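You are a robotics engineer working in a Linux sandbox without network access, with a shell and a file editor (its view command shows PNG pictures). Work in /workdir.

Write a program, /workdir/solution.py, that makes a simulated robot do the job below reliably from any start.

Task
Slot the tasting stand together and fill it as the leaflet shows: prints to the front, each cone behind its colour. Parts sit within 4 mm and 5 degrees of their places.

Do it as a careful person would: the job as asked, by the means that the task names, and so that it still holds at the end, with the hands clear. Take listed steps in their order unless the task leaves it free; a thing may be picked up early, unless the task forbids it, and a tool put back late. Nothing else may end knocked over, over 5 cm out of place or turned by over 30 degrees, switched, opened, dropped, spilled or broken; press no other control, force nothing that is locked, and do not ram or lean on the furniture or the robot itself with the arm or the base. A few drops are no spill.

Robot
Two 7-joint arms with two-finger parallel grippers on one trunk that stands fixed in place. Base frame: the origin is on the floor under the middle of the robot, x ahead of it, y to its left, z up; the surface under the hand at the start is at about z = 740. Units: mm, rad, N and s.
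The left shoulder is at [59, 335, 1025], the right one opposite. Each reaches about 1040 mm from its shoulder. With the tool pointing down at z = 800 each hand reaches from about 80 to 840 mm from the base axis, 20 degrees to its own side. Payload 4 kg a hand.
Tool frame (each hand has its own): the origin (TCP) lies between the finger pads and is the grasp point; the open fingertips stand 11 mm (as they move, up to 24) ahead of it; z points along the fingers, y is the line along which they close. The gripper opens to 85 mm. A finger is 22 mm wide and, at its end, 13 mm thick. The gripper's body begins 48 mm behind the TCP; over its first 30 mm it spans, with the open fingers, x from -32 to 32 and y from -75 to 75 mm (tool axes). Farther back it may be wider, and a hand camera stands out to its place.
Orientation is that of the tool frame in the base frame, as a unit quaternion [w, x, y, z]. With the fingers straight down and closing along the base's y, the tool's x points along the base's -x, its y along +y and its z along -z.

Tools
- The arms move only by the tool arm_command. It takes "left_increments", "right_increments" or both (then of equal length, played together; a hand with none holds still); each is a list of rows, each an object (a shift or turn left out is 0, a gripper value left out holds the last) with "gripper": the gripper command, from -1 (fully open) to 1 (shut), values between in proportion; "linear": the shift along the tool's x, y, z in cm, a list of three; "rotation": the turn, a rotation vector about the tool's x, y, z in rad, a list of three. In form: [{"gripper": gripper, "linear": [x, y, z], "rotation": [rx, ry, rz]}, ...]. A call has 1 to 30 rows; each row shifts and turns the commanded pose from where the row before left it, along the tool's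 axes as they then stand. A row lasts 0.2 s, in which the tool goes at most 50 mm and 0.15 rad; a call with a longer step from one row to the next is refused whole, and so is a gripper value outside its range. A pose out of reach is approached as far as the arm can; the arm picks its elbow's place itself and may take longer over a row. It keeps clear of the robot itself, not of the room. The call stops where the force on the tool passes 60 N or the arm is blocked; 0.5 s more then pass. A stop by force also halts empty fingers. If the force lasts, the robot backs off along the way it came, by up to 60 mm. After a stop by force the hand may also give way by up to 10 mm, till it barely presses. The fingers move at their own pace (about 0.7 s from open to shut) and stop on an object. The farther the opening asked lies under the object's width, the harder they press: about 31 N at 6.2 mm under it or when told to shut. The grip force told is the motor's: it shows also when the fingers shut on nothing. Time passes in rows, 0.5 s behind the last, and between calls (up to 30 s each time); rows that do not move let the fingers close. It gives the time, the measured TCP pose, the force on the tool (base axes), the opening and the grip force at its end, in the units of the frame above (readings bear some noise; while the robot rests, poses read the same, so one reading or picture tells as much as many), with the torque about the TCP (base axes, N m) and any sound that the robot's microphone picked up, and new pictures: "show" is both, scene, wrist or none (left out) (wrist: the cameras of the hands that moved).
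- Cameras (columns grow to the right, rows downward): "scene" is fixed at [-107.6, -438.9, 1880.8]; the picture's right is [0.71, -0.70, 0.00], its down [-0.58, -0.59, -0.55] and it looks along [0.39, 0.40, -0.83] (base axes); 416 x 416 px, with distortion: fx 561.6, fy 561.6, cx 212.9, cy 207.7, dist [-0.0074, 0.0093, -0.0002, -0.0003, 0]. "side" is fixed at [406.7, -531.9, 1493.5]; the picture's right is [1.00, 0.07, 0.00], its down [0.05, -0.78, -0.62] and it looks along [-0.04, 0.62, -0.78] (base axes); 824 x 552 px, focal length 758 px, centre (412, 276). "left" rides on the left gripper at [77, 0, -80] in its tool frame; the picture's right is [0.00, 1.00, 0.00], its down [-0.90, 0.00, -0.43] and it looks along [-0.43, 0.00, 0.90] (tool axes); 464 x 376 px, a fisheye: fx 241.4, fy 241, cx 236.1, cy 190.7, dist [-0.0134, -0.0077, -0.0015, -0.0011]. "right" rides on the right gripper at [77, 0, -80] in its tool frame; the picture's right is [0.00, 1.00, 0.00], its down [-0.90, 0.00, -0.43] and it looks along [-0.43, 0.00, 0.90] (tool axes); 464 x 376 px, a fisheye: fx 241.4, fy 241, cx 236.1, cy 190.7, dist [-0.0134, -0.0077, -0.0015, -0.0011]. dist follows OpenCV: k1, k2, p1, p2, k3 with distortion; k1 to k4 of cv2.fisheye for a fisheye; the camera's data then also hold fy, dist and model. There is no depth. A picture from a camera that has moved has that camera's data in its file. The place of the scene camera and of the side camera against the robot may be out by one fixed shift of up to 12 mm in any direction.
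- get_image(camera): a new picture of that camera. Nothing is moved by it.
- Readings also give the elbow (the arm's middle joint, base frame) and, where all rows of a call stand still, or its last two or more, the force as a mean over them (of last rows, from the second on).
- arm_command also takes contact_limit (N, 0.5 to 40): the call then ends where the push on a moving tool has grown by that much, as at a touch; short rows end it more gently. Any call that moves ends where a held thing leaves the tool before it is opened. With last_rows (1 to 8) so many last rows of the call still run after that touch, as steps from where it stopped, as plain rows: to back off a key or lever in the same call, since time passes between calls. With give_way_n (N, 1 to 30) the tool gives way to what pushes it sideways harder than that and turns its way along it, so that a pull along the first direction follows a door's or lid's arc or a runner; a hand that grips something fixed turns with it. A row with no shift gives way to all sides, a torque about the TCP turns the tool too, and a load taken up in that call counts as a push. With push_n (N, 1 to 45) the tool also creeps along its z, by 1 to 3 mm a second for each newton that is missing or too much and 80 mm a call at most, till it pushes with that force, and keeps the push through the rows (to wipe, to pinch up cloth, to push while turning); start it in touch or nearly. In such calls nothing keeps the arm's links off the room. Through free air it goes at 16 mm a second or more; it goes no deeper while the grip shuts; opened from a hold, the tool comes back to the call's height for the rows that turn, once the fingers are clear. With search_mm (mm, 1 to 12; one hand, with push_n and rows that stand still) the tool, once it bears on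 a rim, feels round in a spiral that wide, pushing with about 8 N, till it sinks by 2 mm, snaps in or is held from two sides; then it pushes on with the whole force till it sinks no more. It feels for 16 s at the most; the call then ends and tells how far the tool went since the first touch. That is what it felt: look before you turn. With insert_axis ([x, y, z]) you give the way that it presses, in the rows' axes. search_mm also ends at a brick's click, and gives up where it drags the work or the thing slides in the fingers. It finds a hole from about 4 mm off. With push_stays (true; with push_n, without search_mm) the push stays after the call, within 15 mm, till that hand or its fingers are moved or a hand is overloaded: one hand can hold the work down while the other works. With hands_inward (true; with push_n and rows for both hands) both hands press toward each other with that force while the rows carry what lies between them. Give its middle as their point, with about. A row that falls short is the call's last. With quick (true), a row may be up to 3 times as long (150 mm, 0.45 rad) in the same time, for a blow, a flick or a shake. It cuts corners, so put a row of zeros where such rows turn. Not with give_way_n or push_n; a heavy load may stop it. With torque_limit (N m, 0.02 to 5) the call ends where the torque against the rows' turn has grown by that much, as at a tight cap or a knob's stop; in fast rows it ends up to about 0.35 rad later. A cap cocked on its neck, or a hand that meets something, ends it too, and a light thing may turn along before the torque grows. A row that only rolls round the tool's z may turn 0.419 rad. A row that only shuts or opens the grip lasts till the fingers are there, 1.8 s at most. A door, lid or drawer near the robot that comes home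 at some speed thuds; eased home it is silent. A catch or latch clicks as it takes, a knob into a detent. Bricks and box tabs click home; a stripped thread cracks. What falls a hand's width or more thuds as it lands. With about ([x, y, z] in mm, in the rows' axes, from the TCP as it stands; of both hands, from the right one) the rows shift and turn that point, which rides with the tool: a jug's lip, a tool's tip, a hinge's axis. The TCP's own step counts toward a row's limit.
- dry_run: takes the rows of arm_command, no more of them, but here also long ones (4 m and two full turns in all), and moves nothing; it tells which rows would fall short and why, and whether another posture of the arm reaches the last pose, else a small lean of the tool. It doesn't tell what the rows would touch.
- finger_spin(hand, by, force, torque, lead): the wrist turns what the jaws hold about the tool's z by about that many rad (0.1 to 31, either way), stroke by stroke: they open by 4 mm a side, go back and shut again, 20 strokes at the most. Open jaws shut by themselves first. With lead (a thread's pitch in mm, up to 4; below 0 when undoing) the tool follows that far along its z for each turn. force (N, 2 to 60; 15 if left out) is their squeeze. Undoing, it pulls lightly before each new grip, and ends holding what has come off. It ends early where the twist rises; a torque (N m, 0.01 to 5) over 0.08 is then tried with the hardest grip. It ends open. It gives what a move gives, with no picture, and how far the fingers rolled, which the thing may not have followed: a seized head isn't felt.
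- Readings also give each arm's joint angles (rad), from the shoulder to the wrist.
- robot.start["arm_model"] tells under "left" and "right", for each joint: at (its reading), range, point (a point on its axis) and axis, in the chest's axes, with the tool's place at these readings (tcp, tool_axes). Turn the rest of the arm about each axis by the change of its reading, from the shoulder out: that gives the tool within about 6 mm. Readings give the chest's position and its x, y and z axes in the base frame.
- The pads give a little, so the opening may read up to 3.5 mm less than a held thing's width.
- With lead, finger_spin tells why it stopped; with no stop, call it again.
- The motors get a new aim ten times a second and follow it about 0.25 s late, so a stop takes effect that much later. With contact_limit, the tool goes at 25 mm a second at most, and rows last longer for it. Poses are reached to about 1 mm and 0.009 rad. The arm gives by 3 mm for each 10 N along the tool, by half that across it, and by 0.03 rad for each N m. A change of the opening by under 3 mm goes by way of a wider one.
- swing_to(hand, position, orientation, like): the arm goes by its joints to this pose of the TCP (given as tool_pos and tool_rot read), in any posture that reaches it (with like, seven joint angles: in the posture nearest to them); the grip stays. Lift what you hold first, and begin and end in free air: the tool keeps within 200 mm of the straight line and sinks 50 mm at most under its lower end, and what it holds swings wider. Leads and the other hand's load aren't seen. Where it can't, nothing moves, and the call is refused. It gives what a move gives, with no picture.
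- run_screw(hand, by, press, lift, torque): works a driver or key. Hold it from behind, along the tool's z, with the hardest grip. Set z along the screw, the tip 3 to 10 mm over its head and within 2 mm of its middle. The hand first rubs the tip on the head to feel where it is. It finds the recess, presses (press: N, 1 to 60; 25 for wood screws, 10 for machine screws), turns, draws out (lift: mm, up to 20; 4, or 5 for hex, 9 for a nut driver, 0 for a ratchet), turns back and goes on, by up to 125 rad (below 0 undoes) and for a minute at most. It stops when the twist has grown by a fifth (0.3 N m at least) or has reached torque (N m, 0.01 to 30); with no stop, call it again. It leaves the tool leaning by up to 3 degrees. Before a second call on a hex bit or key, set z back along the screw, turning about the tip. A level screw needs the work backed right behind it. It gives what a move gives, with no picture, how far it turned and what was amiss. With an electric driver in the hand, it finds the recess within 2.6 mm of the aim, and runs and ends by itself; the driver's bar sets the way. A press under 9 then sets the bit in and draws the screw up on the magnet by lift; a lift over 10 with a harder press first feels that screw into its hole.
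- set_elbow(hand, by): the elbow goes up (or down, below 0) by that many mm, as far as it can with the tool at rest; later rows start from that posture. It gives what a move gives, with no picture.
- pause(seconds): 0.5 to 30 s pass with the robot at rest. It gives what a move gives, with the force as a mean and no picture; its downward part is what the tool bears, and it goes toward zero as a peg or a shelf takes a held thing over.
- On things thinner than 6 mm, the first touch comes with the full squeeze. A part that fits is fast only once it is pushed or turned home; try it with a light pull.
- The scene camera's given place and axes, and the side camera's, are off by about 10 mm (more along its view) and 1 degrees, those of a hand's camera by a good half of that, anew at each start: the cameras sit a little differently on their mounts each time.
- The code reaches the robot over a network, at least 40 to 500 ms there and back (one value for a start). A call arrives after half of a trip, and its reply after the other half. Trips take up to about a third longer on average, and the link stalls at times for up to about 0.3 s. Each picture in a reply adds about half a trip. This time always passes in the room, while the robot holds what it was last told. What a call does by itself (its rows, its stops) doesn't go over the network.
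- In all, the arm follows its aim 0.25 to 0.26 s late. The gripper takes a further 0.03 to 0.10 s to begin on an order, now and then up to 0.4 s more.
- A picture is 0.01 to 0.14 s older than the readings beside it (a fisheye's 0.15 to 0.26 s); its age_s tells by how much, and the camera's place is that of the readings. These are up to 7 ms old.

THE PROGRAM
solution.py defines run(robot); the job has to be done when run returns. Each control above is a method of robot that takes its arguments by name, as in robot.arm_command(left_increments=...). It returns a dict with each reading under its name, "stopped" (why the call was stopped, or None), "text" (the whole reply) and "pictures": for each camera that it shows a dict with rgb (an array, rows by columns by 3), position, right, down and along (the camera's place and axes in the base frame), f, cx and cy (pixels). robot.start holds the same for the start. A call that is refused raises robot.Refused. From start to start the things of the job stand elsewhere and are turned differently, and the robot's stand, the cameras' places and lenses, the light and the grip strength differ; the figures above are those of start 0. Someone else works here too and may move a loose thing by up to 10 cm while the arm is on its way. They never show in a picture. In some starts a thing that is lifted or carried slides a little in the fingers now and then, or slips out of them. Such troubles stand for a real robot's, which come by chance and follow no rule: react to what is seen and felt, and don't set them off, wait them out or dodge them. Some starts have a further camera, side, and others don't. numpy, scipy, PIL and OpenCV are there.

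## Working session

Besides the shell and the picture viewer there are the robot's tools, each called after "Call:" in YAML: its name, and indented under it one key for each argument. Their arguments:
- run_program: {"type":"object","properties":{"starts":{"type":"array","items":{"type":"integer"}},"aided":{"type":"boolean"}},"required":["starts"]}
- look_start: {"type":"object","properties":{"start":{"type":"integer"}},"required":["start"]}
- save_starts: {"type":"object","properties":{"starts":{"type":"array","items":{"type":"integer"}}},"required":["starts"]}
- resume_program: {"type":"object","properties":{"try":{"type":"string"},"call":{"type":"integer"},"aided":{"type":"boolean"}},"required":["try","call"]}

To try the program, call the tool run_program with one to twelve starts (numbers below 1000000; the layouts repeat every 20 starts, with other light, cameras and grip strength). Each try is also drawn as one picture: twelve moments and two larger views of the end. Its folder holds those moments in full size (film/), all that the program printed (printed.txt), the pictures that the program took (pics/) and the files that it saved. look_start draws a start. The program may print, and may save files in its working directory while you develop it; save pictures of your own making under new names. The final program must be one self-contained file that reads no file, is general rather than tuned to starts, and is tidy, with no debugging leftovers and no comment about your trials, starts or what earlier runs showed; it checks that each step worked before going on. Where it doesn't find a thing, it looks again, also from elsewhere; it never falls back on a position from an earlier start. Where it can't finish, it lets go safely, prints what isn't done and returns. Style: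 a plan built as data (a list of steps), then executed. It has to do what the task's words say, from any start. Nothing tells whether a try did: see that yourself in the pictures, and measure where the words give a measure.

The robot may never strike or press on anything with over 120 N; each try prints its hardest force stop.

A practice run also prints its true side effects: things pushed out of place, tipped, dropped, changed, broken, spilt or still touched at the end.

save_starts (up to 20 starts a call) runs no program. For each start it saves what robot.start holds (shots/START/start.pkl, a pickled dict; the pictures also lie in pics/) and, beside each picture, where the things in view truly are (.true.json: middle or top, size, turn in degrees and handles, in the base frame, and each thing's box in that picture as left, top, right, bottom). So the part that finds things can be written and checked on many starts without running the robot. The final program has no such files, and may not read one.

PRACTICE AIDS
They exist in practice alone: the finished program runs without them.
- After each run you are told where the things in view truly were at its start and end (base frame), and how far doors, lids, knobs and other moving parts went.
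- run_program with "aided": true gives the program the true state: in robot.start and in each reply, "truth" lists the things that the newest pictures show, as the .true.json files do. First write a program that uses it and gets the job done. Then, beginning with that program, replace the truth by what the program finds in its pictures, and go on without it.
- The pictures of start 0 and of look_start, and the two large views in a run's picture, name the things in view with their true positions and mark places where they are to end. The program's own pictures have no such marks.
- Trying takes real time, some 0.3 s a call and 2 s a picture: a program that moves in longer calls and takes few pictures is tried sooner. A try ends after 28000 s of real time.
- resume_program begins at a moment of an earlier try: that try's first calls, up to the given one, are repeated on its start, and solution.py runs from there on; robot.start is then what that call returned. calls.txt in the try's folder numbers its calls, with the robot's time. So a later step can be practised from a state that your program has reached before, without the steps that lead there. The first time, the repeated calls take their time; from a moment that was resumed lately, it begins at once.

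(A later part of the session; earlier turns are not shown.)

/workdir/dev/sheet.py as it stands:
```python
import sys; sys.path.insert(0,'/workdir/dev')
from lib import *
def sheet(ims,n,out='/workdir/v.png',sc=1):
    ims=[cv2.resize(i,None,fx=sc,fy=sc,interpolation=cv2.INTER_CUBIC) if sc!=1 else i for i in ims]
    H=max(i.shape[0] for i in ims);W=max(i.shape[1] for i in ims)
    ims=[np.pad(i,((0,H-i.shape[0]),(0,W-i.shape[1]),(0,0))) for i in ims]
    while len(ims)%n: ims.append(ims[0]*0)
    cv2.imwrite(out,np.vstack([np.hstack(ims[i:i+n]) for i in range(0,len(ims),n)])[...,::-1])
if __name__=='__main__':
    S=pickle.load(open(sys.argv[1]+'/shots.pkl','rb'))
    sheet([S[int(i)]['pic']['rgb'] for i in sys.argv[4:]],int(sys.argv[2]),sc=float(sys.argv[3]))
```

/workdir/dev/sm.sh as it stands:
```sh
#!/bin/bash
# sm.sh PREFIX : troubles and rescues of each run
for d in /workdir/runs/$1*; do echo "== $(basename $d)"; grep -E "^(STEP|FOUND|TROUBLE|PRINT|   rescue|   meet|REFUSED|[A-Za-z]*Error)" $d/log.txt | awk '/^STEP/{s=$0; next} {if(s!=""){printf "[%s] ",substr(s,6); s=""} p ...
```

```bash
cd /workdir; cat dev/p6_job.py
```

```text
# ---------------------------------------------------------------- the plan

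LEANS = (0, -15, 15, -30, 30)
ANY_TURN = tuple(range(0, 360, 15))


@dataclass(eq=False)
class Kind:
    """How a kind of part is handled. The fingers close along its y."""
    width: float        # between the pads
    gape: float         # the opening on the way to it and from it
    height: float       # of the point where it is held, over its origin
    bites: tuple        # how far the fingertips may reach past that point, the best first
    top: float          # its own height
    lift: float         # the rise that takes it clear of where it waits or sits
    depth: float        # how far over its seat it first meets the stand
    press: float        # the force that seats it; 0 for what just rests there
    symmetry: tuple     # the turns that leave it the same
    play: np.ndarray    # its freedom where it waits
    clamps: list        # where else the pads can close on it: (a frame with that line as its y, the width there)


@dataclass(eq=False)
class Step:
    part: str
    kind: Kind
    seat: np.ndarray    # in the plinth's frame
    halts: tuple = ()   # seats where it may change hands if no single hand can do the step


ALONG_X, ALONG_Z = turn(z=90), turn(x=90)
SIDE_CLAMPS = ([(shift(x, 0, z), THICK) for x, z in ((0, 88), (30, 83), (58, 45), (25, 8))]
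               + [(shift(z=7) @ ALONG_X, 80), (shift(57, 0, 53) @ ALONG_Z, 74.5)])
RAIL_CLAMPS = ([(shift(x, 0, 40), THICK) for x in (0, -45, 45, -90, 90)] + [(shift(x, 0, 30), THICK) for x in (-123, 123)]
               + [(shift(x, 0, 25) @ ALONG_Z, 50) for x in (-90, 90, -120, 120)])
SIGN_CLAMPS = [(shift(x, 0, z), THICK) for x, z in ((0, 122), (-60, 120), (60, 120), (-122, 60), (122, 60))]
SHELF_CLAMPS = [(shift(x, 0, 3), 52) for x in (0, 25, 53, 80)] + [(shift(104, y, 3) @ ALONG_Z, THICK) for y in (-18, 18)]
CONE_CLAMPS = [(shift(z=CONE_HEIGHT - 4), 2 * CONE_RADIUS), (shift(z=55), 31)]
POT_CLAMPS = [(shift(z=z), 2 * POT_RADIUS) for z in (33, 7)]

SIDE_KIND = Kind(THICK, 14, SHOULDER, (25, 11), 99, 32, TAB, 8, (0, 180), IN_RACK, SIDE_CLAMPS)
RAIL_KIND = Kind(THICK, 24, 38, (17, 12), 50, 46, 2 * NOTCH, 8, (0,), IN_RACK, RAIL_CLAMPS)
SIGN_KIND = Kind(THICK, 24, 110, (15,), 134, 46, 2 * NOTCH, 8, (0,), IN_RACK, SIGN_CLAMPS)
SHELF_KIND = Kind(52, 62, 3, (15, 10), THICK, 25, 9, 6, (0, 180), ON_TABLE, SHELF_CLAMPS)
CONE_KIND = Kind(2 * CONE_RADIUS, 56, CONE_HEIGHT, (26, 21, 16, 11), CONE_HEIGHT, 85, CONE_SUNK, 0, ANY_TURN, UPRIGHT,
                 CONE_CLAMPS)
POT_KIND = Kind(2 * POT_RADIUS, 40, 31, (12, 7), 58, 30, POCKET_DEPTH, 5, ANY_TURN, UPRIGHT, POT_CLAMPS)

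SIDE_FOOT = PLINTH_TOP - TAB
HUNG = SIDE_FOOT + SHOULDER - 2 * NOTCH
SHELF_FOOT = SIDE_FOOT + SHOULDER


def make_plan(cell, colours):
    """The leaflet's steps. Cones go into every other hole first, which leaves the fingers the most room."""
    plinth, rack = cell.things["plinth"], cell.things["rack"]
    near, far = sorted((shift(x, SLOT_Y, SIDE_FOOT) @ turn(z=90) for x in (-SLOT_X, SLOT_X)),
                       key=lambda seat: gap(plinth.pose @ seat, rack.pose)[0])
    return [
        Step("front side board", SIDE_KIND, far, (near,)),
        Step("rear side board", SIDE_KIND, near),
        Step("label rail", RAIL_KIND, shift(0, SLOT_Y - NOTCH_Y, HUNG)),
        Step("cone shelf", SHELF_KIND, shift(0, SLOT_Y, SHELF_FOOT)),
        Step("sign board", SIGN_KIND, shift(0, SLOT_Y + NOTCH_Y, HUNG)),
        *[Step(colours[hole] + " cone", CONE_KIND, shift(HOLES[hole], SLOT_Y, SHELF_FOOT + THICK - CONE_SUNK))
          for hole in (0, 2, 1, 3)],
        Step("toothpick pot", POT_KIND, shift(*POCKET, PLINTH_TOP - POCKET_DEPTH)),
    ]


# ---------------------------------------------------------------- choosing a hand and a hold


@dataclass
class Choice:
    cost: float
    arm: Arm
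    grip: np.ndarray    # the tool in the part's frame
    standoff: float     # how far over its hold the hand stops to look
    take: np.ndarray    # the turn of the part's frame for picking it up
    seat: np.ndarray    # the part's place in the plinth's frame


def holds(kind):
    """The ways to hold a part, the best first: (cost, the tool in its frame, the standoff)."""
    flips = (0,) if 180 in kind.symmetry else (0, 180)
    return sorted(((abs(lean) / 12 + (kind.bites[0] - bite) / 4,
                    pointing((0, 0, kind.height), flip, lean) @ shift(z=bite - finger_reach(kind.width)),
                    kind.top - kind.height + bite + 22)
                   for lean in LEANS for flip in flips for bite in kind.bites), key=lambda hold: hold[0])


def finger_play(kind):
    return (kind.gape - kind.width) / 2 - 1.8


def evasion(tool, hand, obstacles, play):
    """The shift along the closing line, within the play, that keeps the hand clearest: (clearance, shift)."""
    best = (-np.inf, 0.0)
    for y in sorted(set(np.linspace(-play, play, 5)), key=abs):
        clearance = hand.at(tool @ shift(y=y)).clearance(obstacles, 5.0)
        if clearance > best[0] + 0.1:
            best = (clearance, y)
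        if clearance >= 5.0 or clearance < -2 * play:
            break
    return best


def release_height(tool, kind, obstacles):
    """How far over its seat a part that just rests there is let go, so that the fingers stay clear."""
    if kind.press:
        return 0.0
    hand = gripper_boxes(kind.gape)
    height = 0.0
    while height < 22:
        missing = 2.0 - hand.at(shift(z=height) @ tool).clearance(obstacles, 5.0)
        if missing <= 0:
            return height
        height += max(missing, 1.0)
    return 0.0


def strain(arm, tool, kind, rise, obstacles, play=0.0):
    """How awkward it is to come down on a pose from so far above; infinite if it can't be done.

    Where the fingers have play, they may as a last resort edge a loose neighbour aside by as much.
    """
    top = shift(z=rise) @ tool
    if arm.stretch(top) > LONGEST_REACH:
        return np.inf
    hand = gripper_boxes(kind.gape)
    clearance = np.inf
    for height in (0, rise / 3, 2 * rise / 3, rise):
        clearance = min(clearance, evasion(shift(z=height) @ tool, hand, obstacles, play)[0])
        if clearance < 0.5 - min(2 * play, 4.5):
            return np.inf
    postures = [arm.posture(pose) for pose in (tool, top)]
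    if any(joints is None for joints in postures) or arm.links(postures[0])[1:].clearance(obstacles) < 15:
        return np.inf
    return (max(arm.stretch(top) - 650, 0) / 25 + max(380 - arm.stretch(tool), 0) / 25
            + (5 - clearance) / 2 + 30 * (clearance < 0.5)
            + 4 * max(abs(postures[0][6]) - 2.2, 0) + max(-arm.side * tool[1, 3] - 100, 0) / 60)


def easiest(options):
    """The least of (cost, angle) pairs, stopping at the first that costs next to nothing."""
    best = (np.inf, 0)
    for option in options:
        best = min(best, option)
        if best[0] < 0.05:
            break
    return best


def placing(cell, step, arm, grip, obstacles):
    """The easiest turn in which to set the part in its seat with this grip: (strain, angle)."""
    def option(angle):
        tool = cell.things["plinth"].pose @ step.seat @ turn(z=angle) @ grip
        early = release_height(tool, step.kind, obstacles)
        rise = step.kind.depth + HOVER - early
        return strain(arm, shift(z=early) @ tool, step.kind, rise, obstacles) + early / 4, angle

    return easiest(map(option, step.kind.symmetry))


def choose(cell, step):
    """The easiest way for one hand to take the upright part to its seat, or None."""
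    part, kind = cell.things[step.part], step.kind
    obstacles = cell.obstacles(part)
    best = None
    for own, grip, standoff in holds(kind):
        for arm in cell.arms:
            if best and best.cost <= own:
                return best
            picking, take = easiest((strain(arm, part.pose @ turn(z=angle) @ grip, kind, max(standoff, kind.lift),
                                            obstacles, finger_play(kind)), angle) for angle in kind.symmetry)
            if own + picking < (best.cost if best else np.inf):
                setting, put = placing(cell, step, arm, grip, obstacles)
                if own + picking + setting < (best.cost if best else np.inf):
                    best = Choice(own + picking + setting, arm, grip, standoff, turn(z=take), step.seat @ turn(z=put))
    return best


# ---------------------------------------------------------------- choosing how to take up a fallen part

STANDOFF = 60.0


@dataclass
class Catch:
    arm: Arm
    kind: Kind          # with the width and the gape of this grip
    grip: np.ndarray    # the tool in the part's frame
    take: np.ndarray    # the turn of the part's frame for it


def clamping(kind, width):
    return replace(kind, width=width, gape=min(width + 9, FULL_OPENING))


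def is_from_above(grip):
    """Whether a grip is much like those with which the parts are set down."""
    return abs(grip[1, 1]) > 0.99 and grip[2, 2] < -0.8


def can_reach(arm, tools, obstacles):
    postures = (arm.posture(tool) for tool in tools)
    return all(joints is not None and arm.links(joints)[1:].clearance(obstacles) > 15 for joints in postures)


def catches(cell, step):
    """The ways to close a hand on the part as it lies, the best first. Chance varies them from try to try."""
    part, ranked = cell.things[step.part], []
    for (clamp, width), lean, flip, bite in product(step.kind.clamps, range(0, 360, 15), (0, 180), (20, 13, 9, 6, 3, 2)):
        grip = clamp @ pointing((0, 0, 0), flip, lean) @ shift(z=bite - finger_reach(width))
        cost = 8 / bite + abs(clamp[0, 3]) / 60 + 3 * (not is_from_above(grip))
        for take in (turn(z=angle) for angle in step.kind.symmetry):
            tilt = math.degrees(math.acos(np.clip(-(part.pose @ take @ grip)[2, 2], -1, 1)))
            if tilt < 58:
                ranked.append((cost + tilt / 15 + cell.random.random() / 2, width, grip, take))
    obstacles, everything = cell.obstacles(part), cell.obstacles()
    for _, width, grip, take in sorted(ranked, key=lambda row: row[0]):
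        kind = clamping(step.kind, width)
        tools = [part.pose @ take @ grip @ shift(z=-back) for back in np.linspace(0, STANDOFF, 4)]
        hand = gripper_boxes(kind.gape)
        if (all(hand.at(tool).clearance(everything, 2.0) > 1 for tool in tools)
                and gripper_boxes(width).at(tools[0]).clearance(obstacles, 2.0) > -0.5):
            for arm in sorted(cell.arms, key=lambda arm: -arm.side * tools[0][1, 3]):
                if can_reach(arm, tools[::3], obstacles):
                    yield Catch(arm, kind, grip, take)


def meetings(cell, giving, taking):
    """Poses in the air in which the part can pass from one hand to the other, each coming from its own side."""
    first, second = giving.grip[:3, 2], taking.grip[:3, 2]
    hands = [gripper_boxes(catch.kind.gape).at(catch.grip) for catch in (giving, taking)]
    if abs(first @ second) > 0.72 or hands[0].clearance(hands[1]) < 4:
        return
    down, across, side = unit(first + second), unit(first - second), giving.arm.side
    level = frame(rotation=np.array([-side * np.cross(down, across), -side * across, -down]))
    centre = shift(*-(giving.grip + taking.grip)[:3, 3] / 2)
    obstacles = Boxes.join([cell.obstacles(*cell.things.values()), Boxes.of([(150, 1200, -700, 700, TABLE, TABLE + 195)]),
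                            cell.things["leaflet"].boxes()])
    for yaw, x in product((0, 25, -25, 50, -50), (450, 370, 530)):
        pose = shift(x, 0, TABLE + 320) @ turn(z=yaw) @ level @ centre
        tools = [pose @ catch.grip for catch in (giving, taking)]
        if all(can_reach(catch.arm, (tool, tool @ shift(z=-STANDOFF)), obstacles) and hand.at(pose).clearance(obstacles) > 10
               for catch, tool, hand in zip((giving, taking), tools, hands)):
            yield pose


def plan_rescue(cell, step):
    """How to catch the part, the second catch if it has to change hands, and its seat."""
    obstacles = cell.obstacles(cell.things[step.part])
    onward = {arm: [] for arm in cell.arms}
    for arm, (own, grip, _) in product(cell.arms, holds(step.kind)):
        setting, put = placing(cell, step, arm, grip, obstacles)
        if setting < np.inf:
            onward[arm].append((own + setting, Catch(arm, clamping(step.kind, step.kind.width), grip, turn()), put))
    for catch in catches(cell, step):
        if is_from_above(catch.grip) and catch.kind.width == step.kind.width:
            setting, put = placing(cell, step, catch.arm, catch.grip, obstacles)
            if setting < np.inf:
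                return catch, None, step.seat @ turn(z=put)
        for _, taking, put in sorted(onward[cell.other(catch.arm)], key=lambda row: row[0]):
            if next(meetings(cell, catch, taking), None) is not None:
                return catch, taking, step.seat @ turn(z=put)
    raise Trouble("no hand can take the %s to its place" % step.part)
```

```bash
cd /workdir; cat dev/p7_hands.py; cat dev/tail_dev.py; cat dev/hook_drop.py dev/hook_some.py dev/hook_cfg.py
```

```text
# ---------------------------------------------------------------- keeping track

IN_HAND = freedom(4, 0.7, 4, 1, 4, 0.7)
ROUND_IN_HAND = freedom(8, 8, 4, 4, 4, 0.01)
IN_SEAT = freedom(3, 3, 3, 3, 3, 1)
ROUND_IN_SEAT = freedom(3, 3, 3, 3, 3, 0.01)
AS_SEEN = freedom(0.2, 0.2, 0.2, 0.05, 0.05, 0.05)


def track_stand(cell, views):
    """Follow the plinth, and with it all that stands on it."""
    plinth = cell.things["plinth"]
    before = plinth.pose
    if not borne_out(cell, plinth, views, freedom(3, 3, 0.01, 0.001, 0.001, 1), least=0.4):
        raise Moved("plinth")
    for name in cell.placed:
        cell.things[name].pose = plinth.pose @ inverse(before) @ cell.things[name].pose


def track_load(cell, arm, views):
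    """Follow the held part, which may have slid or turned between the pads."""
    part, is_round = arm.load, arm.kind.symmetry is ANY_TURN
    pads = arm.tool @ shift(z=12)
    slides, rolls = ((0, 10), (0, -8, 8)) if is_round else ((0, 6, 12, 18, 24, -8), (0,))
    play = ROUND_IN_HAND if is_round else IN_HAND if abs(arm.grip[1, 1]) > 0.99 else ANY_WAY
    for swings in (product(slides, rolls, (0, -7, 7)), product((0,), (0,), range(-90, 91, 6))):
        guesses = [shift(z=-slide) @ pads @ turn(x=roll, y=pitch) @ inverse(pads) @ part.pose
                   for slide, roll, pitch in swings]
        if borne_out(cell, part, views, play, guesses, 0.5):
            break
    else:
        raise Trouble("can't make out the %s in the hand" % part.name)
    arm.grip = inverse(part.pose) @ arm.tool


def post_watcher(cell, arm, target):
    """Bring the other hand to where its camera looks at the held part along the closing line."""
    watcher, part = cell.other(arm), arm.load
    middle = carry(part.pose, (0, 0, 0))
    screens = Boxes.join([cell.screens(part), arm.boxes()])
    marks = carry(part.pose, part.shape.edges(carry(inverse(part.pose), watcher.tool[:3, 3]))[0])[::3]
    ranked = []
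    for yaw in range(0, 360, 15):
        for lean in (10, 25, 40):
            for distance in (230, 280, 340):
                tool = cell.aim(watcher, middle, distance, yaw, lean)
                eye = carry(tool, MOUNT[:3, 3])
                if 330 < watcher.stretch(tool) < 700 and tool[2, 3] > TABLE + 90:
                    way, swing = gap(watcher.tool, tool)
                    ranked.append((distance / 250 - 2.5 * min(abs(unit(middle - eye) @ part.pose[:3, 1]), 0.75)
                                   + way / 1500 + swing / 600 + 3 * screens.hide(eye, marks).mean(), tool))
    ranked.sort(key=lambda pair: pair[0])
    cell.open_safely(watcher, FULL_OPENING)
    hand = gripper_boxes(FULL_OPENING)
    sweep = Boxes.join(hand.at(shift(z=z) @ target @ arm.grip) for z in (0, 60))
    tools = [tool for _, tool in ranked if hand.at(tool).clearance(sweep) > 20]
    return [watcher] if cell.go_to_any(watcher, tools, (watcher,)) else []


# ---------------------------------------------------------------- picking up and putting down

FEELERS = ((0, 0), (0, 0), (0, 1), (0, -1), (1, 0), (-1, 0), (0.9, 0.9), (-0.9, -0.9), (0.9, -0.9), (-0.9, 0.9))


def approach(cell, step, choice):
    """Come down on the part, looking at it first from over the tall things and then from close by."""
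    arm, part = choice.arm, cell.things[step.part]
    hold = part.pose @ choice.grip
    highs = [rise for rise in np.arange(TALL_THINGS + 40 - hold[2, 3], choice.standoff + 20, -20)
             if arm.stretch(shift(z=rise) @ hold) < LONGEST_REACH - 5]
    for rise in highs[:1] + [choice.standoff]:
        goal = shift(z=rise) @ part.pose @ choice.grip
        if highs and rise == choice.standoff:
            cell.settle(arm, goal, 3.0)
        else:
            cell.travel(arm, goal)
        views = [cell.look(arm)]
        guesses = [shift(*offset) @ part.pose for offset in disc(9, 0, 6)]
        if not borne_out(cell, part, views, step.kind.play, guesses, 0.45):
            raise Moved(part.name)
    for name in set(RACK_BOARDS) - cell.placed - {part.name} if part.name in RACK_BOARDS else ():
        borne_out(cell, cell.things[name], views, IN_RACK)


def pick_up(cell, step, choice):
    arm, kind, part = choice.arm, step.kind, cell.things[step.part]
    part.pose = part.pose @ choice.take
    cell.open_safely(arm, kind.gape)
    approach(cell, step, choice)
    hold = part.pose @ choice.grip
    hand, obstacles = gripper_boxes(kind.gape), cell.obstacles(part)
    over = shift(z=choice.standoff - 19) @ hold
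    wide = evasion(over, hand, obstacles, 8.0)[1]
    aside = evasion(hold, hand, obstacles, finger_play(kind))[1]
    cell.settle(arm, shift(z=19) @ over @ shift(y=wide), 2.0)
    cell.settle(arm, over @ shift(y=wide), 1.5)
    cell.settle(arm, over @ shift(y=aside), 0.6)
    if cell.nudge(arm, (0, 0, hold[2, 3] - arm.tool[2, 3]), 3.0, contact_limit=5):
        if arm.tool[2, 3] - hold[2, 3] > 0.3 * kind.bites[0]:
            raise Blocked("the fingers met something beside the " + part.name)
        hold[2, 3] = arm.tool[2, 3] + 1.5
    rows = rows_through(arm.tool, between(arm.tool, frame(hold[:3, 3], arm.tool[:3, :3]), step=1.0))
    rows[0]["gripper"] = gripper_value(kind.width + 3)
    close_on(cell, arm, kind, part, rows)
    lift_off(cell, arm, kind.lift)


def close_on(cell, arm, kind, part, rows):
    """Play the last rows of the way to a part, shut the fingers and see that they hold it."""
    cell.command(arm, rows + [{}, {"gripper": 1}, {}, {}])
    if not kind.width - 4.5 < arm.opening < kind.width + 2.5:
        cell.set_opening(arm, kind.gape)
        raise Moved(part.name)
    cell.homes.setdefault(part.name, part.pose)
    arm.load, arm.kind, arm.grip, arm.source = part, kind, inverse(part.pose) @ arm.tool, part.pose
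    if abs(arm.grip[1, 1]) > 0.99:
        arm.grip[1, 3] = 0.0


def lift_off(cell, arm, rise):
    if cell.nudge(arm, (0, 0, rise), 4.0, contact_limit=12):
        name = arm.load.name
        put_back(cell, arm)
        raise Trouble("the %s doesn't come free" % name)


def seize(cell, catch, part):
    """From the standoff, go in along the fingers and close them on the part."""
    arm, hold = catch.arm, part.pose @ catch.grip
    cell.settle(arm, hold @ shift(z=-0.6 * STANDOFF), 0.6)
    way = (hold - arm.tool)[:3, 3]
    if cell.nudge(arm, way, 3.0, contact_limit=5):
        missing = np.linalg.norm((hold - arm.tool)[:3, 3])
        cell.nudge(arm, -unit(way) * (STANDOFF if missing > 5 else 2.5), contact_limit=10)
        if missing > 5:
            raise Blocked("the fingers met something beside the " + part.name)
    close_on(cell, arm, catch.kind, part, [{"gripper": gripper_value(catch.kind.width + 3)}])


def hand_over(cell, giving, taking):
    """Pass the held part to the other hand in the air."""
    giver, taker, part = giving.arm, taking.arm, giving.arm.load
    cell.park(taker)
    cell.set_opening(taker, taking.kind.gape)
    if not cell.go_to_any(giver, [pose @ giving.grip for pose in meetings(cell, giving, taking)], (giver,)):
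        raise Trouble("the hands can't meet")
    for _ in range(3):
        goal = part.pose @ taking.grip @ shift(z=-STANDOFF)
        if not cell.try_travel(taker, goal):
            raise Trouble("the hands can't meet")
        track_load(cell, giver, [cell.look(giver), cell.look(taker)])
        distance, angle = gap(goal, part.pose @ taking.grip @ shift(z=-STANDOFF))
        dbg('   meet', round(distance, 1), round(angle, 1))
        if distance < 10 and angle < 5:
            break
    if gripper_boxes(taking.kind.gape).at(part.pose @ taking.grip).clearance(giver.boxes()) < 1:
        raise Trouble("the %s has slid too far" % part.name)
    seize(cell, taking, part)
    giver.load, taker.source = None, cell.homes[part.name]
    cell.set_opening(giver, giving.kind.gape)
    cell.nudge(giver, -STANDOFF * giver.tool[:3, 2], contact_limit=8)


def rescue(cell, step, views):
    """Take up a part that lies in any way, so that a hand holds it fit for its seat; returns the seat."""
    part = cell.things[step.part]
    catch, taking, seat = plan_rescue(cell, step)
    dbg('   rescue', catch.arm.name, catch.kind.width, catch.grip[:3, 3], catch.grip[:3, 2], taking and taking.grip[:3, 2])
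    part.pose = part.pose @ catch.take
    cell.open_safely(catch.arm, catch.kind.gape)
    cell.travel(catch.arm, part.pose @ catch.grip @ shift(z=-STANDOFF))
    close = [cell.look(catch.arm)]
    if not (borne_out(cell, part, views + close, ANY_WAY) and borne_out(cell, part, close, AS_SEEN, least=0.45)):
        raise Moved(part.name)
    seize(cell, catch, part)
    lift_off(cell, catch.arm, 70)
    if taking:
        hand_over(cell, catch, taking)
    cell.holder().kind = step.kind
    return seat


def seat_pose(cell, step, seat, views):
    """Where the part is to go: what hangs on the side boards goes by how they lean."""
    plinth = cell.things["plinth"]
    if step.kind not in (RAIL_KIND, SHELF_KIND, SIGN_KIND):
        return plinth.pose @ seat
    leans = []
    for side in (thing for thing in cell.things.values() if thing.shape is SIDE):
        borne_out(cell, side, views, freedom(0.5, 0.3, 0.5, 2, 0.2, 0.3), reaches=(5, 3, 2))
        x = carry(inverse(plinth.pose) @ side.pose, (0, 0, SHOULDER))[0]
        leans.append(x - math.copysign(SLOT_X, x))
    dbg('   leans', np.round(leans, 2))
    return plinth.pose @ shift(x=np.mean(leans)) @ seat


def line_up(cell, step, seat, lookers, feeler):
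    """Hold the part just over its seat, correcting by what the cameras see; returns where the seat is."""
    arm = cell.holder()
    for _ in range(4):
        views = [cell.look(looker) for looker in lookers]
        track_stand(cell, views)
        track_load(cell, arm, views)
        target = seat_pose(cell, step, seat, views) @ shift(*feeler)
        hover = shift(z=step.kind.depth + 3.5) @ target
        distance, angle = gap(arm.load.pose, hover)
        dbg('   off', to_twist(inverse(hover) @ arm.load.pose) * [1, 1, 1, 57.3, 57.3, 57.3])
        cell.settle(arm, hover @ arm.grip, 0.3 if distance < 6 else 1.0, inverse(arm.grip)[:3, 3])
        if distance < 3 and angle < 1.0:
            break
    return target


def lower(cell, step, arm, target):
    """Let the part down and tell whether it got to its seat; if not, lift it off again."""
    kind, part = step.kind, arm.load
    if not kind.press:
        early = release_height(target @ arm.grip, kind, cell.obstacles(part))
        dbg('   early', early)
        for height in (12, 1):
            cell.settle(arm, shift(z=early + height) @ target @ arm.grip, 0.5, inverse(arm.grip)[:3, 3])
        return True
    cell.nudge(arm, (0, 0, target[2, 3] - part.pose[2, 3] - 4), 1.5, contact_limit=kind.press)
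    short = part.pose[2, 3] - target[2, 3]
    dbg('   short', round(short, 1), (inverse(target) @ part.pose)[:2, 3])
    if short < min(kind.depth / 2, 8):
        if short > 2.5:
            cell.nudge(arm, (0, 0, -short - 4), 1.5, contact_limit=1.5 * kind.press)
        return True
    cell.nudge(arm, (0, 0, kind.depth + 4 - short), 3.0)
    return False


def let_go(cell, arm):
    arm.load, kind = None, arm.kind
    cell.command(arm, [{"gripper": gripper_value(kind.width + 3.5)}, {}, {"gripper": gripper_value(kind.gape)}, {}])
    cell.nudge(arm, (0, 0, kind.top - kind.height + kind.bites[0] + 15), 5.0, contact_limit=10)


def sits_right(cell, step, views):
    """Whether the views show the part in its seat."""
    part = cell.things[step.part]
    track_stand(cell, views)
    target = part.pose = cell.things["plinth"].pose @ step.seat
    guesses = [shift(z=z) @ target @ turn(y=pitch) for z in (6, 12, 20) for pitch in (0, -4, 4)]
    seen = borne_out(cell, part, views, ROUND_IN_SEAT if step.kind.symmetry is ANY_TURN else IN_SEAT, guesses, 0.45)
    middle = shift(z=step.kind.top / 2)
    distance, angle = gap(target @ middle, part.pose @ middle)
    dbg('   SEATED', part.name, seen, to_twist(inverse(target @ middle) @ part.pose @ middle) * [1, 1, 1, 57.3, 57.3, 57.3])
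    return seen and distance < 3.2 and angle < 4


def put_down(cell, step, seat):
    arm = cell.holder()
    target = cell.things["plinth"].pose @ seat
    cell.travel(arm, shift(z=step.kind.depth + HOVER) @ target @ arm.grip)
    lookers = [arm] + post_watcher(cell, arm, target)
    if not any(lower(cell, step, arm, line_up(cell, step, seat, lookers, feeler)) for feeler in FEELERS):
        raise Trouble("the %s doesn't go in" % step.part)
    let_go(cell, arm)
    if not sits_right(cell, step, [cell.look(looker) for looker in lookers]):
        raise Trouble("the %s doesn't sit right" % step.part)


def put_back(cell, arm):
    """Set the held part down where it came from, or else right where it is."""
    place, over = arm.source @ arm.grip, shift(z=arm.kind.lift + SLIDE)
    if np.linalg.norm((place - arm.tool)[:2, 3]) > 5 and cell.try_travel(arm, over @ place):
        cell.settle(arm, over @ place, 0.5)
    cell.nudge(arm, (0, 0, TABLE - arm.load.boxes().corners[..., 2].min()), 2.0, contact_limit=5)
    let_go(cell, arm)


# ---------------------------------------------------------------- the job

ATTEMPTS = 9


def draw_back(cell):
    """Raise the empty hands that are down among the things."""
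    for arm in cell.arms:
        if not arm.load and arm.tool[2, 3] < TALL_THINGS + 40:
            cell.nudge(arm, (0, 0, 45), contact_limit=15)


def recover(cell, step, troubles, seat):
    """Take the hands back, give up a grip that has failed twice and look for what has moved."""
    last = troubles[-1]
    if cell.holder() and (seat is None or len(troubles) % 2 == 0):
        put_back(cell, cell.holder())
    draw_back(cell)
    if isinstance(last, Moved) and last.name not in cell.homes:
        if last.name == step.part and sum(str(trouble) == str(last) for trouble in troubles) > 1:
            cell.homes[step.part] = cell.things[step.part].pose
        else:
            find_again(cell, last.name)


def take(cell, step):
    """Get the part into a hand that can set it down; returns its seat, or None if it sits there already."""
    part, views = cell.things[step.part], []
    if step.part in cell.homes:
        seat = cell.things["plinth"].pose @ step.seat
        views = find_stray(cell, part, seat)
        found = part.pose
        if np.linalg.norm((found - seat)[:2, 3]) < 8 and sits_right(cell, step, views):
            return None
        part.pose = found
    choice = part.pose[2, 2] > math.cos(math.radians(4)) and (choose(cell, step) or change_hands(cell, step))
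    if not choice:
        return rescue(cell, step, views)
    dbg('   choice', choice.arm.name, round(choice.cost, 1), choice.grip[:3, 2], choice.standoff)
    pick_up(cell, step, choice)
    return choice.seat


def change_hands(cell, step):
    """Take the part to a halt on its way; returns how to go on from there, or None."""
    for halt in (Step(step.part, step.kind, seat) for seat in step.halts):
        choice = choose(cell, halt)
        if choice:
            pick_up(cell, halt, choice)
            put_down(cell, halt, choice.seat)
            return choose(cell, step)
    return None


def perform(cell, step):
    """Do one step, looking and trying again where something goes wrong."""
    troubles, seat = [], None
    cell.placed.discard(step.part)
    while len(troubles) < ATTEMPTS:
        try:
            if troubles:
                recover(cell, step, troubles, seat)
            if not cell.holder():
                seat = None
                seat = take(cell, step)
            if cell.holder():
                put_down(cell, step, seat)
            cell.placed.add(step.part)
            return
        except Trouble as trouble:
            dbg('TROUBLE', repr(trouble))
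            troubles.append(trouble)
    raise troubles[-1]


def inspect(cell, plan):
    """Look over the finished stand, and put right what has shifted if nothing rests on it."""
    views = look_around(cell, cell.things["cone shelf"])
    for step in plan:
        part = cell.things[step.part]
        in_sight = sum(len(visible_edges(view, part, cell.screens(part))[0]) for view in views) > 50
        if in_sight and not sits_right(cell, step, views):
            cell.placed.discard(step.part)
            if step.kind in (SIGN_KIND, CONE_KIND, POT_KIND):
                perform(cell, step)
            elif sits_right(cell, step, views + look_around(cell, part, 120)):
                cell.placed.add(step.part)


def withdraw(cell):
    """Set down what is still held and take both hands clear."""
    for arm in cell.arms * 2:
        try:
            if arm.load:
                put_back(cell, arm)
            cell.park(arm)
        except Trouble:
            draw_back(cell)


def run(robot):
    cell, plan = Cell(robot), []
    try:
        plan = make_plan(cell, survey(cell))
        for step in plan:
            dbg('STEP', step.part)
            perform(cell, step)
        dbg('STEP inspect')
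        inspect(cell, plan)
    except Trouble as trouble:
        print("Stopped: %s." % trouble)
    withdraw(cell)
    left = [step.part for step in plan if step.part not in cell.placed] if plan else ["all parts"]
    print("Not in place: %s." % ", ".join(left) if left else "The stand is built and filled.")


# ==== development hooks
import time, pickle as _pk, builtins as _b, traceback as _tb, os as _os
np.set_printoptions(suppress=True, precision=2, linewidth=200)
_LOG = None; _N = [0]; _CELL = [None]; _T0 = [time.time()]
def dbg(*a):
    global _LOG
    if _LOG is None: _LOG = open('log.txt', 'w')
    _b.print(*a, file=_LOG, flush=True)
def print(*a):
    _b.print(*a); dbg('PRINT', *a)
def _ps(p): return '[%.1f %.1f %.1f|%.1f t%.1f]' % (*p[:3, 3], heading(p), math.degrees(math.acos(min(1, abs(p[2, 2])))))
_look = Cell.look
def _look2(self, arm):
    v = _look(self, arm); v.id = _N[0]; _N[0] += 1; _CELL[0] = self
    _os.makedirs('views', exist_ok=True)
    _pk.dump(dict(pic=v.lens, hand=arm.name, robot=(v.robot.centres, v.robot.halves, v.robot.axes), offset=arm.camera.offset, white=arm.camera.white,
                  things={k: t.pose for k, t in self.things.items()}), open('views/%03d.pkl' % v.id, 'wb'))
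    dbg('look', v.id, arm.name, _ps(arm.tool)); return v
Cell.look = _look2
_fit = fit; _F = []
def fit(thing, views, others, play, *a, **k):
    p0 = thing.pose; s = _fit(thing, views, others, play, *a, **k)
    d = to_twist(inverse(p0) @ thing.pose); d[3:] = np.degrees(d[3:])
    dbg('  fit#%d' % len(_F), thing.name, [v.id for v in views], _ps(thing.pose), 'd', d.round(1), ' '.join('%.2f/%d' % x for x in s))
    _F.append((thing.name, [v.id for v in views], p0, thing.pose, (others.centres, others.halves, others.axes), play, [v.camera.offset for v in views]))
    _pk.dump(_F, open('fits.pkl', 'wb')); return s
_search = search
def search(views, marks, *a, **k):
    if len(a) > 3: return _search(views, marks, *a)
    t = time.process_time(); r = _search(views, marks, *a, **k); dbg('  search', marks[0][1], '%.2f' % r[0], _ps(r[1]), '%.1fs' % (time.process_time() - t)); return r
class _Proxy:
    def __init__(s, r): s._r = r; s.start = r.start; s.Refused = r.Refused; s.n = 0
    def __getattr__(s, name):
        def call(**k):
            s.n += 1
            try: r = getattr(s._r, name)(**k)
            except s.Refused as e: dbg('REFUSED', name, e); raise
            if name not in ('get_image', 'dry_run'):
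                h = k.get('hand') or ('left' if 'left_increments' in k else 'right')
                rows = k.get(h + '_increments', [])
                extra = [l for l in r['text'].split('\n') if not l.startswith(('left_', 'right_', 'time_s', 'chest', 'left joints', 'right joints'))]
                dbg('#%d %.0fs' % (s.n, r['time_s']), name[:5], h[0], len(rows), {a: b for a, b in k.items() if a in ('contact_limit', 'push_n', 'search_mm')} or '', r[h + '_tool_pos'], 'F', r[h + '_force'], 'T', r[h + '_torque'], 'w', r[h + '_grip_width'], r[h + '_grasp_force'],
                    'q', np.round(r[h + '_joint angles'], 1).tolist() if len(rows) > 8 or name != 'arm_command' else '', ' | '.join(extra).replace('the force on the tool changed by as much as was asked; the commanded pose now lies on the row\'s line, as far along as the tool got', 'touch')[:260])
            return r
        return call
_run = run
def run(robot):
    try: _run(_Proxy(robot))
    except Exception: dbg(_tb.format_exc()); raise
    finally:
        c = _CELL[0]
        if c:
            for k, t in c.things.items(): dbg('END', k, _ps(t.pose))
            for a in c.arms: dbg('END mount', a.name, to_twist(a.camera.offset) * [1, 1, 1, 1e3, 1e3, 1e3], a.camera.white)
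        dbg('END real %.0fs cpu %.0fs' % (time.time() - _T0[0], time.process_time()))

# ==== practice only: let a carried part fall, as a stand-in for a slip
import random as _random
_RNG = _random.Random()
_DROPS = {}
_command = Cell.command
def _command2(self, arm, rows, **options):
    if arm.load and _DROPS.get(arm.load.name) and not options and len(rows) > 6 and 'linear' in rows[0]:
        want, pose = _DROPS[arm.load.name], arm.tool
        for k, row in enumerate(rows):
            if 'linear' in row: pose = pose @ from_twist(np.r_[np.array(row['linear']) * 10, row['rotation']])
            if np.linalg.norm((pose @ inverse(arm.grip) - arm.source)[:3, 3]) > want or k == len(rows) - 3:
                break
        del _DROPS[arm.load.name]
        dbg('DROP', arm.load.name, want, (pose @ inverse(arm.grip) - arm.source)[:3, 3])
        rows = [dict(r) for r in rows[:min(k + 2, 28)]]
        rows[min(k, len(rows) - 1)]['gripper'] = gripper_value(arm.kind.width + 14)
        rows += [{}, {'gripper': 1}]
        _command(self, arm, rows); raise Blocked('no drop')
    return _command(self, arm, rows, **options)
Cell.command = _command2
_make_plan = make_plan
def make_plan(cell, colours):
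    plan = _make_plan(cell, colours); _RNG.seed(repr(cell.robot.start['right_tool_pos']) + SALT)
    for group in GROUPS:
        _DROPS[plan[_RNG.choice(group)].part] = _RNG.uniform(110, 240)
    dbg('DROPS', _DROPS)
    return plan
SALT = 'a'; GROUPS = [(0, 1), (2,), (3,), (5, 6, 7, 8), (9,)]
```

```bash
cd /workdir; dev/sm.sh 019 110 | cut -c1-1500; cat dev/rescue_test.py dev/stray_test.py dev/ov.py dev/ed.py
```

```text
== 019_start1

[front side board] LOST | F [538.97 329.29 809.72] [-0.01 0. 1. ]
[label rail] LOST | F [321.83 298.83 737.06] [-1. 0. -0.04] | Trouble('no hand can take the label rail to its place') | F [321.86 298.66 740.96] [-1. 0. 0.04] | Trouble('no hand can take the label rail to its place') | F [322. 298.78 736.81] [-1. 0. -0.04] | Trouble('no hand can take the label rail to its place') | F [321.4 298.81 735.8 ] [-1. 0.01 -0.05] | Trouble('no hand can take the label rail to its place') | F [321.98 298.63 740.7 ] [-1. -0. 0.06] | Trouble('no hand can take the label rail to its place') | F [507.92 146.54 838.09] [-0.04 0.44 0.89] |  rescue right 6.0 [2.13 0. 43.7 ] [-0.5 0. -0.87] None | Trouble("the label rail doesn't sit right") | F [518.36 -16.86 824.24] [0.03 -0.25 0.97] |  rescue right 6.0 [-1.1 0. 44.12] [0.26 -0. -0.97] None
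[cone shelf] LOST | F [379.12 228.52 757.01] [0.06 -0.02 1. ]
[yellow cone] Blocked('the right hand met something') | Blocked('the right hand met something') | F [392.19 -262.04 832.96] [-0.01 -0.01 1. ]
[blue cone] LOST | F [469.41 -270. 833.82] [0.12 0.08 0.99] |  rescue right 46.0 [-2.16 0. 104.07] [0.26 0. -0.97] None | Blocked('the right hand met something') | F [473.05 -271.12 833.63] [0.1 0.09 0.99] |  rescue right 46.0 [0. -0. 104.36] [-0. 0. -1.] None
[toothpick pot] LOST | F [493.63 -106.32 776.79] [-0.03 0.01 1. ]
[inspect] PRINT The stand is built and filled.
== 019_start2

[front side board] LOST | F [257.32 141.62 759.24] [0.37 0.9 0.23] |  rescue left 74.5 [57. 5.25 53. ] [0. -1. 0.] [0. 0. -1.] |  meet 3.6 1.0
[rear side board] Blocked('the left hand met something') | Trouble('no hand can take the rear side board to its place') | Trouble('no hand can take the rear side board to its place') | Trouble('no hand can take the rear side board to its place') | Trouble('no hand can take the rear side board to its place') | Trouble('no hand can take the rear side board to its place') | Trouble('no hand can take the rear side board to its place') | Trouble('no hand can take the rear side board to its place') | Trouble('no hand can take the rear side board to its place') | PRINT Stopped: no hand can take the rear side board to its place. | PRINT Not in place: rear side board, label rail, cone shelf, sign board, red cone, green cone, yellow cone, bl
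== 019_start3

[front side board] LOST | F [549.56 255.65 787.54] [-0.82 -0.11 0.56] | Trouble('no hand can take the front side board to its place') | F [549.1 255.67 787.74] [-0.82 -0.11 0.56] | Trouble('no hand can take the front side board to its place') | F [549.2 255.61 787.94] [-0.82 -0.11 0.56] | Trouble('no hand can take the front side board to its place') | F [549.13 255.7 787.98] [-0.82 -0.11 0.56] | Trouble('no hand can take the front side board to its place') | F [549.03 255.7 787.83] [-0.82 -0.11 0.56] | Trouble('no hand can take the front side board to its place') | F [549.19 255.66 787.77] [-0.82 -0.11 0.56] | Trouble('no hand can take the front side board to its place') | F [549.1 255.83 787.82] [-0.82 -0.11 0.56] | Trouble('no hand can take the front side board to its place') | F [549.16 255.73 787.72] [-0.82 -0.11 0.56] | Trouble('no hand can take the front side board to its place') | PRINT Stopped: no hand can take the front side board to its place. | PRINT Not in place: front side board, rear side board, label rail, cone shelf, sign board, red cone, green con
== 019_start4

[rear side board] LOST | F [524.76 266.67 809.19] [0.01 0. 1. ]
[label rail] LOST | F [380.98 225.1 750.35] [-0.95 -0.04 0.32] | Trouble('no hand can take the label rail to its place') | F [381.45 225.01 753.81] [-0.92 -0.04 0.4 ] | Trouble('no hand can take the label rail to its place') | F [381.41 225.19 754.18] [-0.91 -0.05 0.4 ] | Trouble('no hand can take the label rail to its place') | F [381.28 225.28 754.29] [-0.91 -0.04 0.41] | Trouble('no hand can take the label rail to its place') | F [381.36 224.96 754.21] [-0.91 -0.04 0.4 ] | Trouble('no hand can take the label rail to its place') | F [381.32 225.14 754.34] [-0.91 -0.04 0.41] | Trouble('no hand can take the label rail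 to its place') | F [381.61 224.85 751.91] [-0.93 -0.05 0.37] | Trouble('no hand can take the label rail to its place') | F [381.52 224.97 753.15] [-0.92 -0.04 0.39] | Trouble('no hand can take the label rail to its place') | PRINT Stopped: no hand can take the label rail to its place. | PRINT Not in place: label rail, cone shelf, sign board, red cone, green cone, yellow cone, blue cone, toothpic
== 019_start5

[front side board] LOST | F [495.41 283.38 787.73] [-0.82 -0.11 0.56] | Trouble('no hand can take the front side board to its place') | F [494.99 283.31 787.8 ] [-0.83 -0.11 0.55] | Trouble('no hand can take the front side board to its place') | F [495.07 283.19 787.76] [-0.83 -0.11 0.55] | Trouble('no hand can take the front side board to its place') | F [495.36 283.38 787.54] [-0.82 -0.11 0.55] | Trouble('no hand can take the front side board to its place') | F [495.09 283.3 787.8 ] [-0.83 -0.11 0.55] | Trouble('no hand can take the front side board to its place') | F [495.03 283.31 787.77] [-0.83 -0.11 0.55] | Trouble('no hand can take the front side board to its place') | F [495.29 283.27 787.82] [-0.83 -0.11 0.55] | Trouble('no hand can take the front side board to its place') | F [495.08 283.33 787.76] [-0.83 -0.11 0.55] | Trouble('no hand can take the front side board to its place') | PRINT Stopped: no hand can take the front side board to its place. | PRINT Not in place: front side board, rear side board, label rail, cone shelf, sign board, red cone, green con
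== 019_start7

[rear side board] LOST | F [549.3 354.46 809.71] [0.04 -0. 1. ] | Trouble('no hand can take the rear side board to its place') | F [549.16 354.25 809.86] [0.04 -0. 1. ] | Trouble('no hand can take the rear side board to its place') | F [548.89 354.4 809.63] [0.07 -0.01 1. ] | Trouble('no hand can take the rear side board to its place') | F [548.8 354.08 809.56] [0.07 -0. 1. ] | Trouble('no hand can take the rear side board to its place') | F [548.85 354.33 809.73] [0.07 -0.01 1. ] | Trouble('no hand can take the rear side board to its place') | F [548.66 354.38 809.64] [0.07 -0.01 1. ] | Trouble('no hand can take the rear side board to its place') | F [548.65 354.46 809.74] [0.07 -0.01 1. ] | Trouble('no hand can take the rear side board to its place') | F [549.18 354.37 809.62] [0.04 -0. 1. ] | Trouble('no hand can take the rear side board to its place') | PRINT Stopped: no hand can take the rear side board to its place. | PRINT Not in place: rear side board, label rail, cone shelf, sign board, red cone, green cone, yellow cone, bl
from stray_test import *
from world import start
import os
def plan_of(cell): return {s.part:s for s in make_plan(cell,CONE_COLOURS)}
cache='/workdir/dev/strays.pkl'; C=pickle.load(open(cache,'rb')) if os.path.exists(cache) else {}
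for spec in sys.argv[1:]:
    prefix,key=(spec+':').split(':')[:2]
    for run,name,ids,pt in cases(prefix):
        if key not in name or not (run.endswith(prefix) or 'start' not in prefix): continue
        c0,part,vs=setup(run,name,ids)
        cell=Cell(types.SimpleNamespace(start=start(int(run.split('start')[1])%20))); cell.things=c0.things
        k=(run,name,ids[0])
        if k not in C:
            C[k]=part.pose if match_stray(cell,part,vs,pt,[]) else None; pickle.dump(C,open(cache,'wb'))
        if C[k] is None: print(run[-11:],name,'not found'); continue
        part.pose=C[k]; t=time.time(); step=plan_of(cell)[name]
        try:
            c,tk,seat=plan_rescue(cell,step); tool=part.pose@c.take@c.grip
            r=(c.arm.name,c.kind.width,carry(c.grip,(0,0,finger_reach(c.kind.width))),c.grip[:3,2],'tilt %.0f'%math.degrees(math.acos(-tool[2,2])),tk and tk.grip[:3,2])
        except Trouble as e: r=(e,len(list(catches(cell,step))))
        print(run[-11:],name,part.pose[:3,2],*r,'%.0fs'%(time.time()-t),flush=True)
from ov import *
import sol,re,types
np.set_printoptions(suppress=True,precision=2,linewidth=200); sol.dbg=lambda *a:None
FIX={'rack':RACK,'shelf rest':SHELF_REST,'carrier':CARRIER,'leaflet':LEAFLET}
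def cases(prefix):
    for run in sorted(glob.glob('/workdir/runs/%s*'%prefix)):
        for l in open(run+'/log.txt'):
            m=re.match(r'STRAY (.*) \[([\d, ]+)\] \[(.*)\]',l)
            if m: yield run,m[1],eval('['+m[2]+']'),np.array(m[3].split(),float)
def setup(run,name,ids):
    vs=[load_view(run,i) for i in ids]
    cell=Cell.__new__(Cell); cell.things={k:Thing(k,FIX.get(k) or shape_of(k),p) for k,p in vs[-1].things.items()}
    return cell,cell.things[name],vs
if __name__=='__main__':
    ims=[]
    for spec in sys.argv[1:]:
        prefix,key=spec.split(':')
        for run,name,ids,pt in cases(prefix):
            if key not in name or not (run.endswith(prefix) or 'start' not in prefix): continue
            cell,part,vs=setup(run,name,ids); t=time.time(); ok=match_stray(cell,part,vs,pt,[])
            s=fit(Thing(name,part.shape,part.pose),vs,cell.screens(part),ANY_WAY,(2,))
            print(run[-11:],name,ok,part.boxes().corners.mean((0,1)),part.pose[:3,2],' '.join('%.2f/%d'%x for x in s),'%.0fs'%(time.time()-t),flush=True)
            ims+=[draw(v,[(part,(0,255,255))],cell.screens(part),size=330,pad=35) for v in vs]
    save(ims,4)
"""overlay: python3 ov.py RUN FIT [views...]  -> v.png (crop round the thing, zoomed)"""
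import sys,pickle,glob,time
sys.path.insert(0,'/workdir/dev')
from sol import *
from sheet import sheet
def shape_of(name):
    if 'side' in name: return SIDE
    if 'rail' in name: return make_rail(CONE_COLOURS)
    if 'sign' in name: return SIGN
    if name=='cone shelf': return SHELF
    if name=='plinth': return PLINTH
    if 'pot' in name: return Pot()
    if name.endswith('cone'): return Cone(name.split()[0])
def rundir(r):
    g=sorted(glob.glob('/workdir/runs/%s*'%r)); return g[0]
def load_view(run,i,offset=None):
    d=pickle.load(open('%s/views/%03d.pkl'%(run,i),'rb'))
    c=Camera(); c.offset=d['offset'] if offset is None else offset; c.white=d['white']
    v=View(c,d['pic']); v.robot=Boxes(*d['robot']); v.id=i; v.things=d['things']; v.hand=d['hand']; return v
def draw(v,items,others,Z=3,crop=True,size=640,pad=25):
    im=cv2.resize(np.clip(v.rgb,0,255).astype(np.uint8),None,fx=Z,fy=Z,interpolation=cv2.INTER_CUBIC)
    allp=[]
    for thing,col in items:
        e=visible_edges(v,thing,others)
        if not len(e[0]): continue
        p=v.pixels(carry(thing.pose,e[0])); allp.append(p)
        for x,y in p: cv2.circle(im,(int((x+.5)*Z*4-2),int((y+.5)*Z*4-2)),5,col,-1,cv2.LINE_AA,2)
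    if crop and allp:
        p=np.vstack(allp); a=np.maximum(p.min(0)-pad,0)*Z; b=(p.max(0)+pad)*Z
        im=im[int(a[1]):int(b[1]),int(a[0]):int(b[0])]
    s=size/max(im.shape[:2]); im=cv2.resize(im,None,fx=s,fy=s,interpolation=cv2.INTER_AREA if s<1 else cv2.INTER_CUBIC)
    out=np.zeros((size,size,3),np.uint8); out[:im.shape[0],:im.shape[1]]=im
    cv2.putText(out,str(v.id),(5,20),0,0.7,(255,0,255),2)
    return out
def save(ims,n=None):
    n=n or min(len(ims),3 if len(ims)!=4 else 2)
    while len(ims)%n: ims.append(np.zeros_like(ims[0]))
    S=np.vstack([np.hstack(ims[i:i+n]) for i in range(0,len(ims),n)])
    cv2.imwrite('/workdir/v.png',S[...,::-1])
if __name__=='__main__':
    run=rundir(sys.argv[1]); F=pickle.load(open(run+'/fits.pkl','rb')); ims=[]
    for spec in sys.argv[2:]:
        if spec[0]=='v':   # a whole view with all things
            v=load_view(run,int(spec[1:])); ims.append(draw(v,[],None,crop=False)); continue
        k,*vs=spec.split(':')
        name,ids,p0,p1,oth,play,offs=F[int(k)]
        for i,off in zip(ids,offs):
            if vs and str(i) not in vs[0].split(','): continue
            v=load_view(run,i,off)
            ims.append(draw(v,[(Thing(name,shape_of(name),p1),(0,255,255))],Boxes(*oth)))
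    save(ims)
def sub(f,a,b):
    s=open(f).read(); assert s.count(a)==1,(f,a,s.count(a)); open(f,'w').write(s.replace(a,b))
def rep(f,a,b,new):
    """replace from a up to (not including) b"""
    s=open(f).read(); assert s.count(a)==1,(f,a,s.count(a)); i=s.index(a); j=s.index(b,i+len(a)) if b else len(s); open(f,'w').write(s[:i]+new+s[j:])
```

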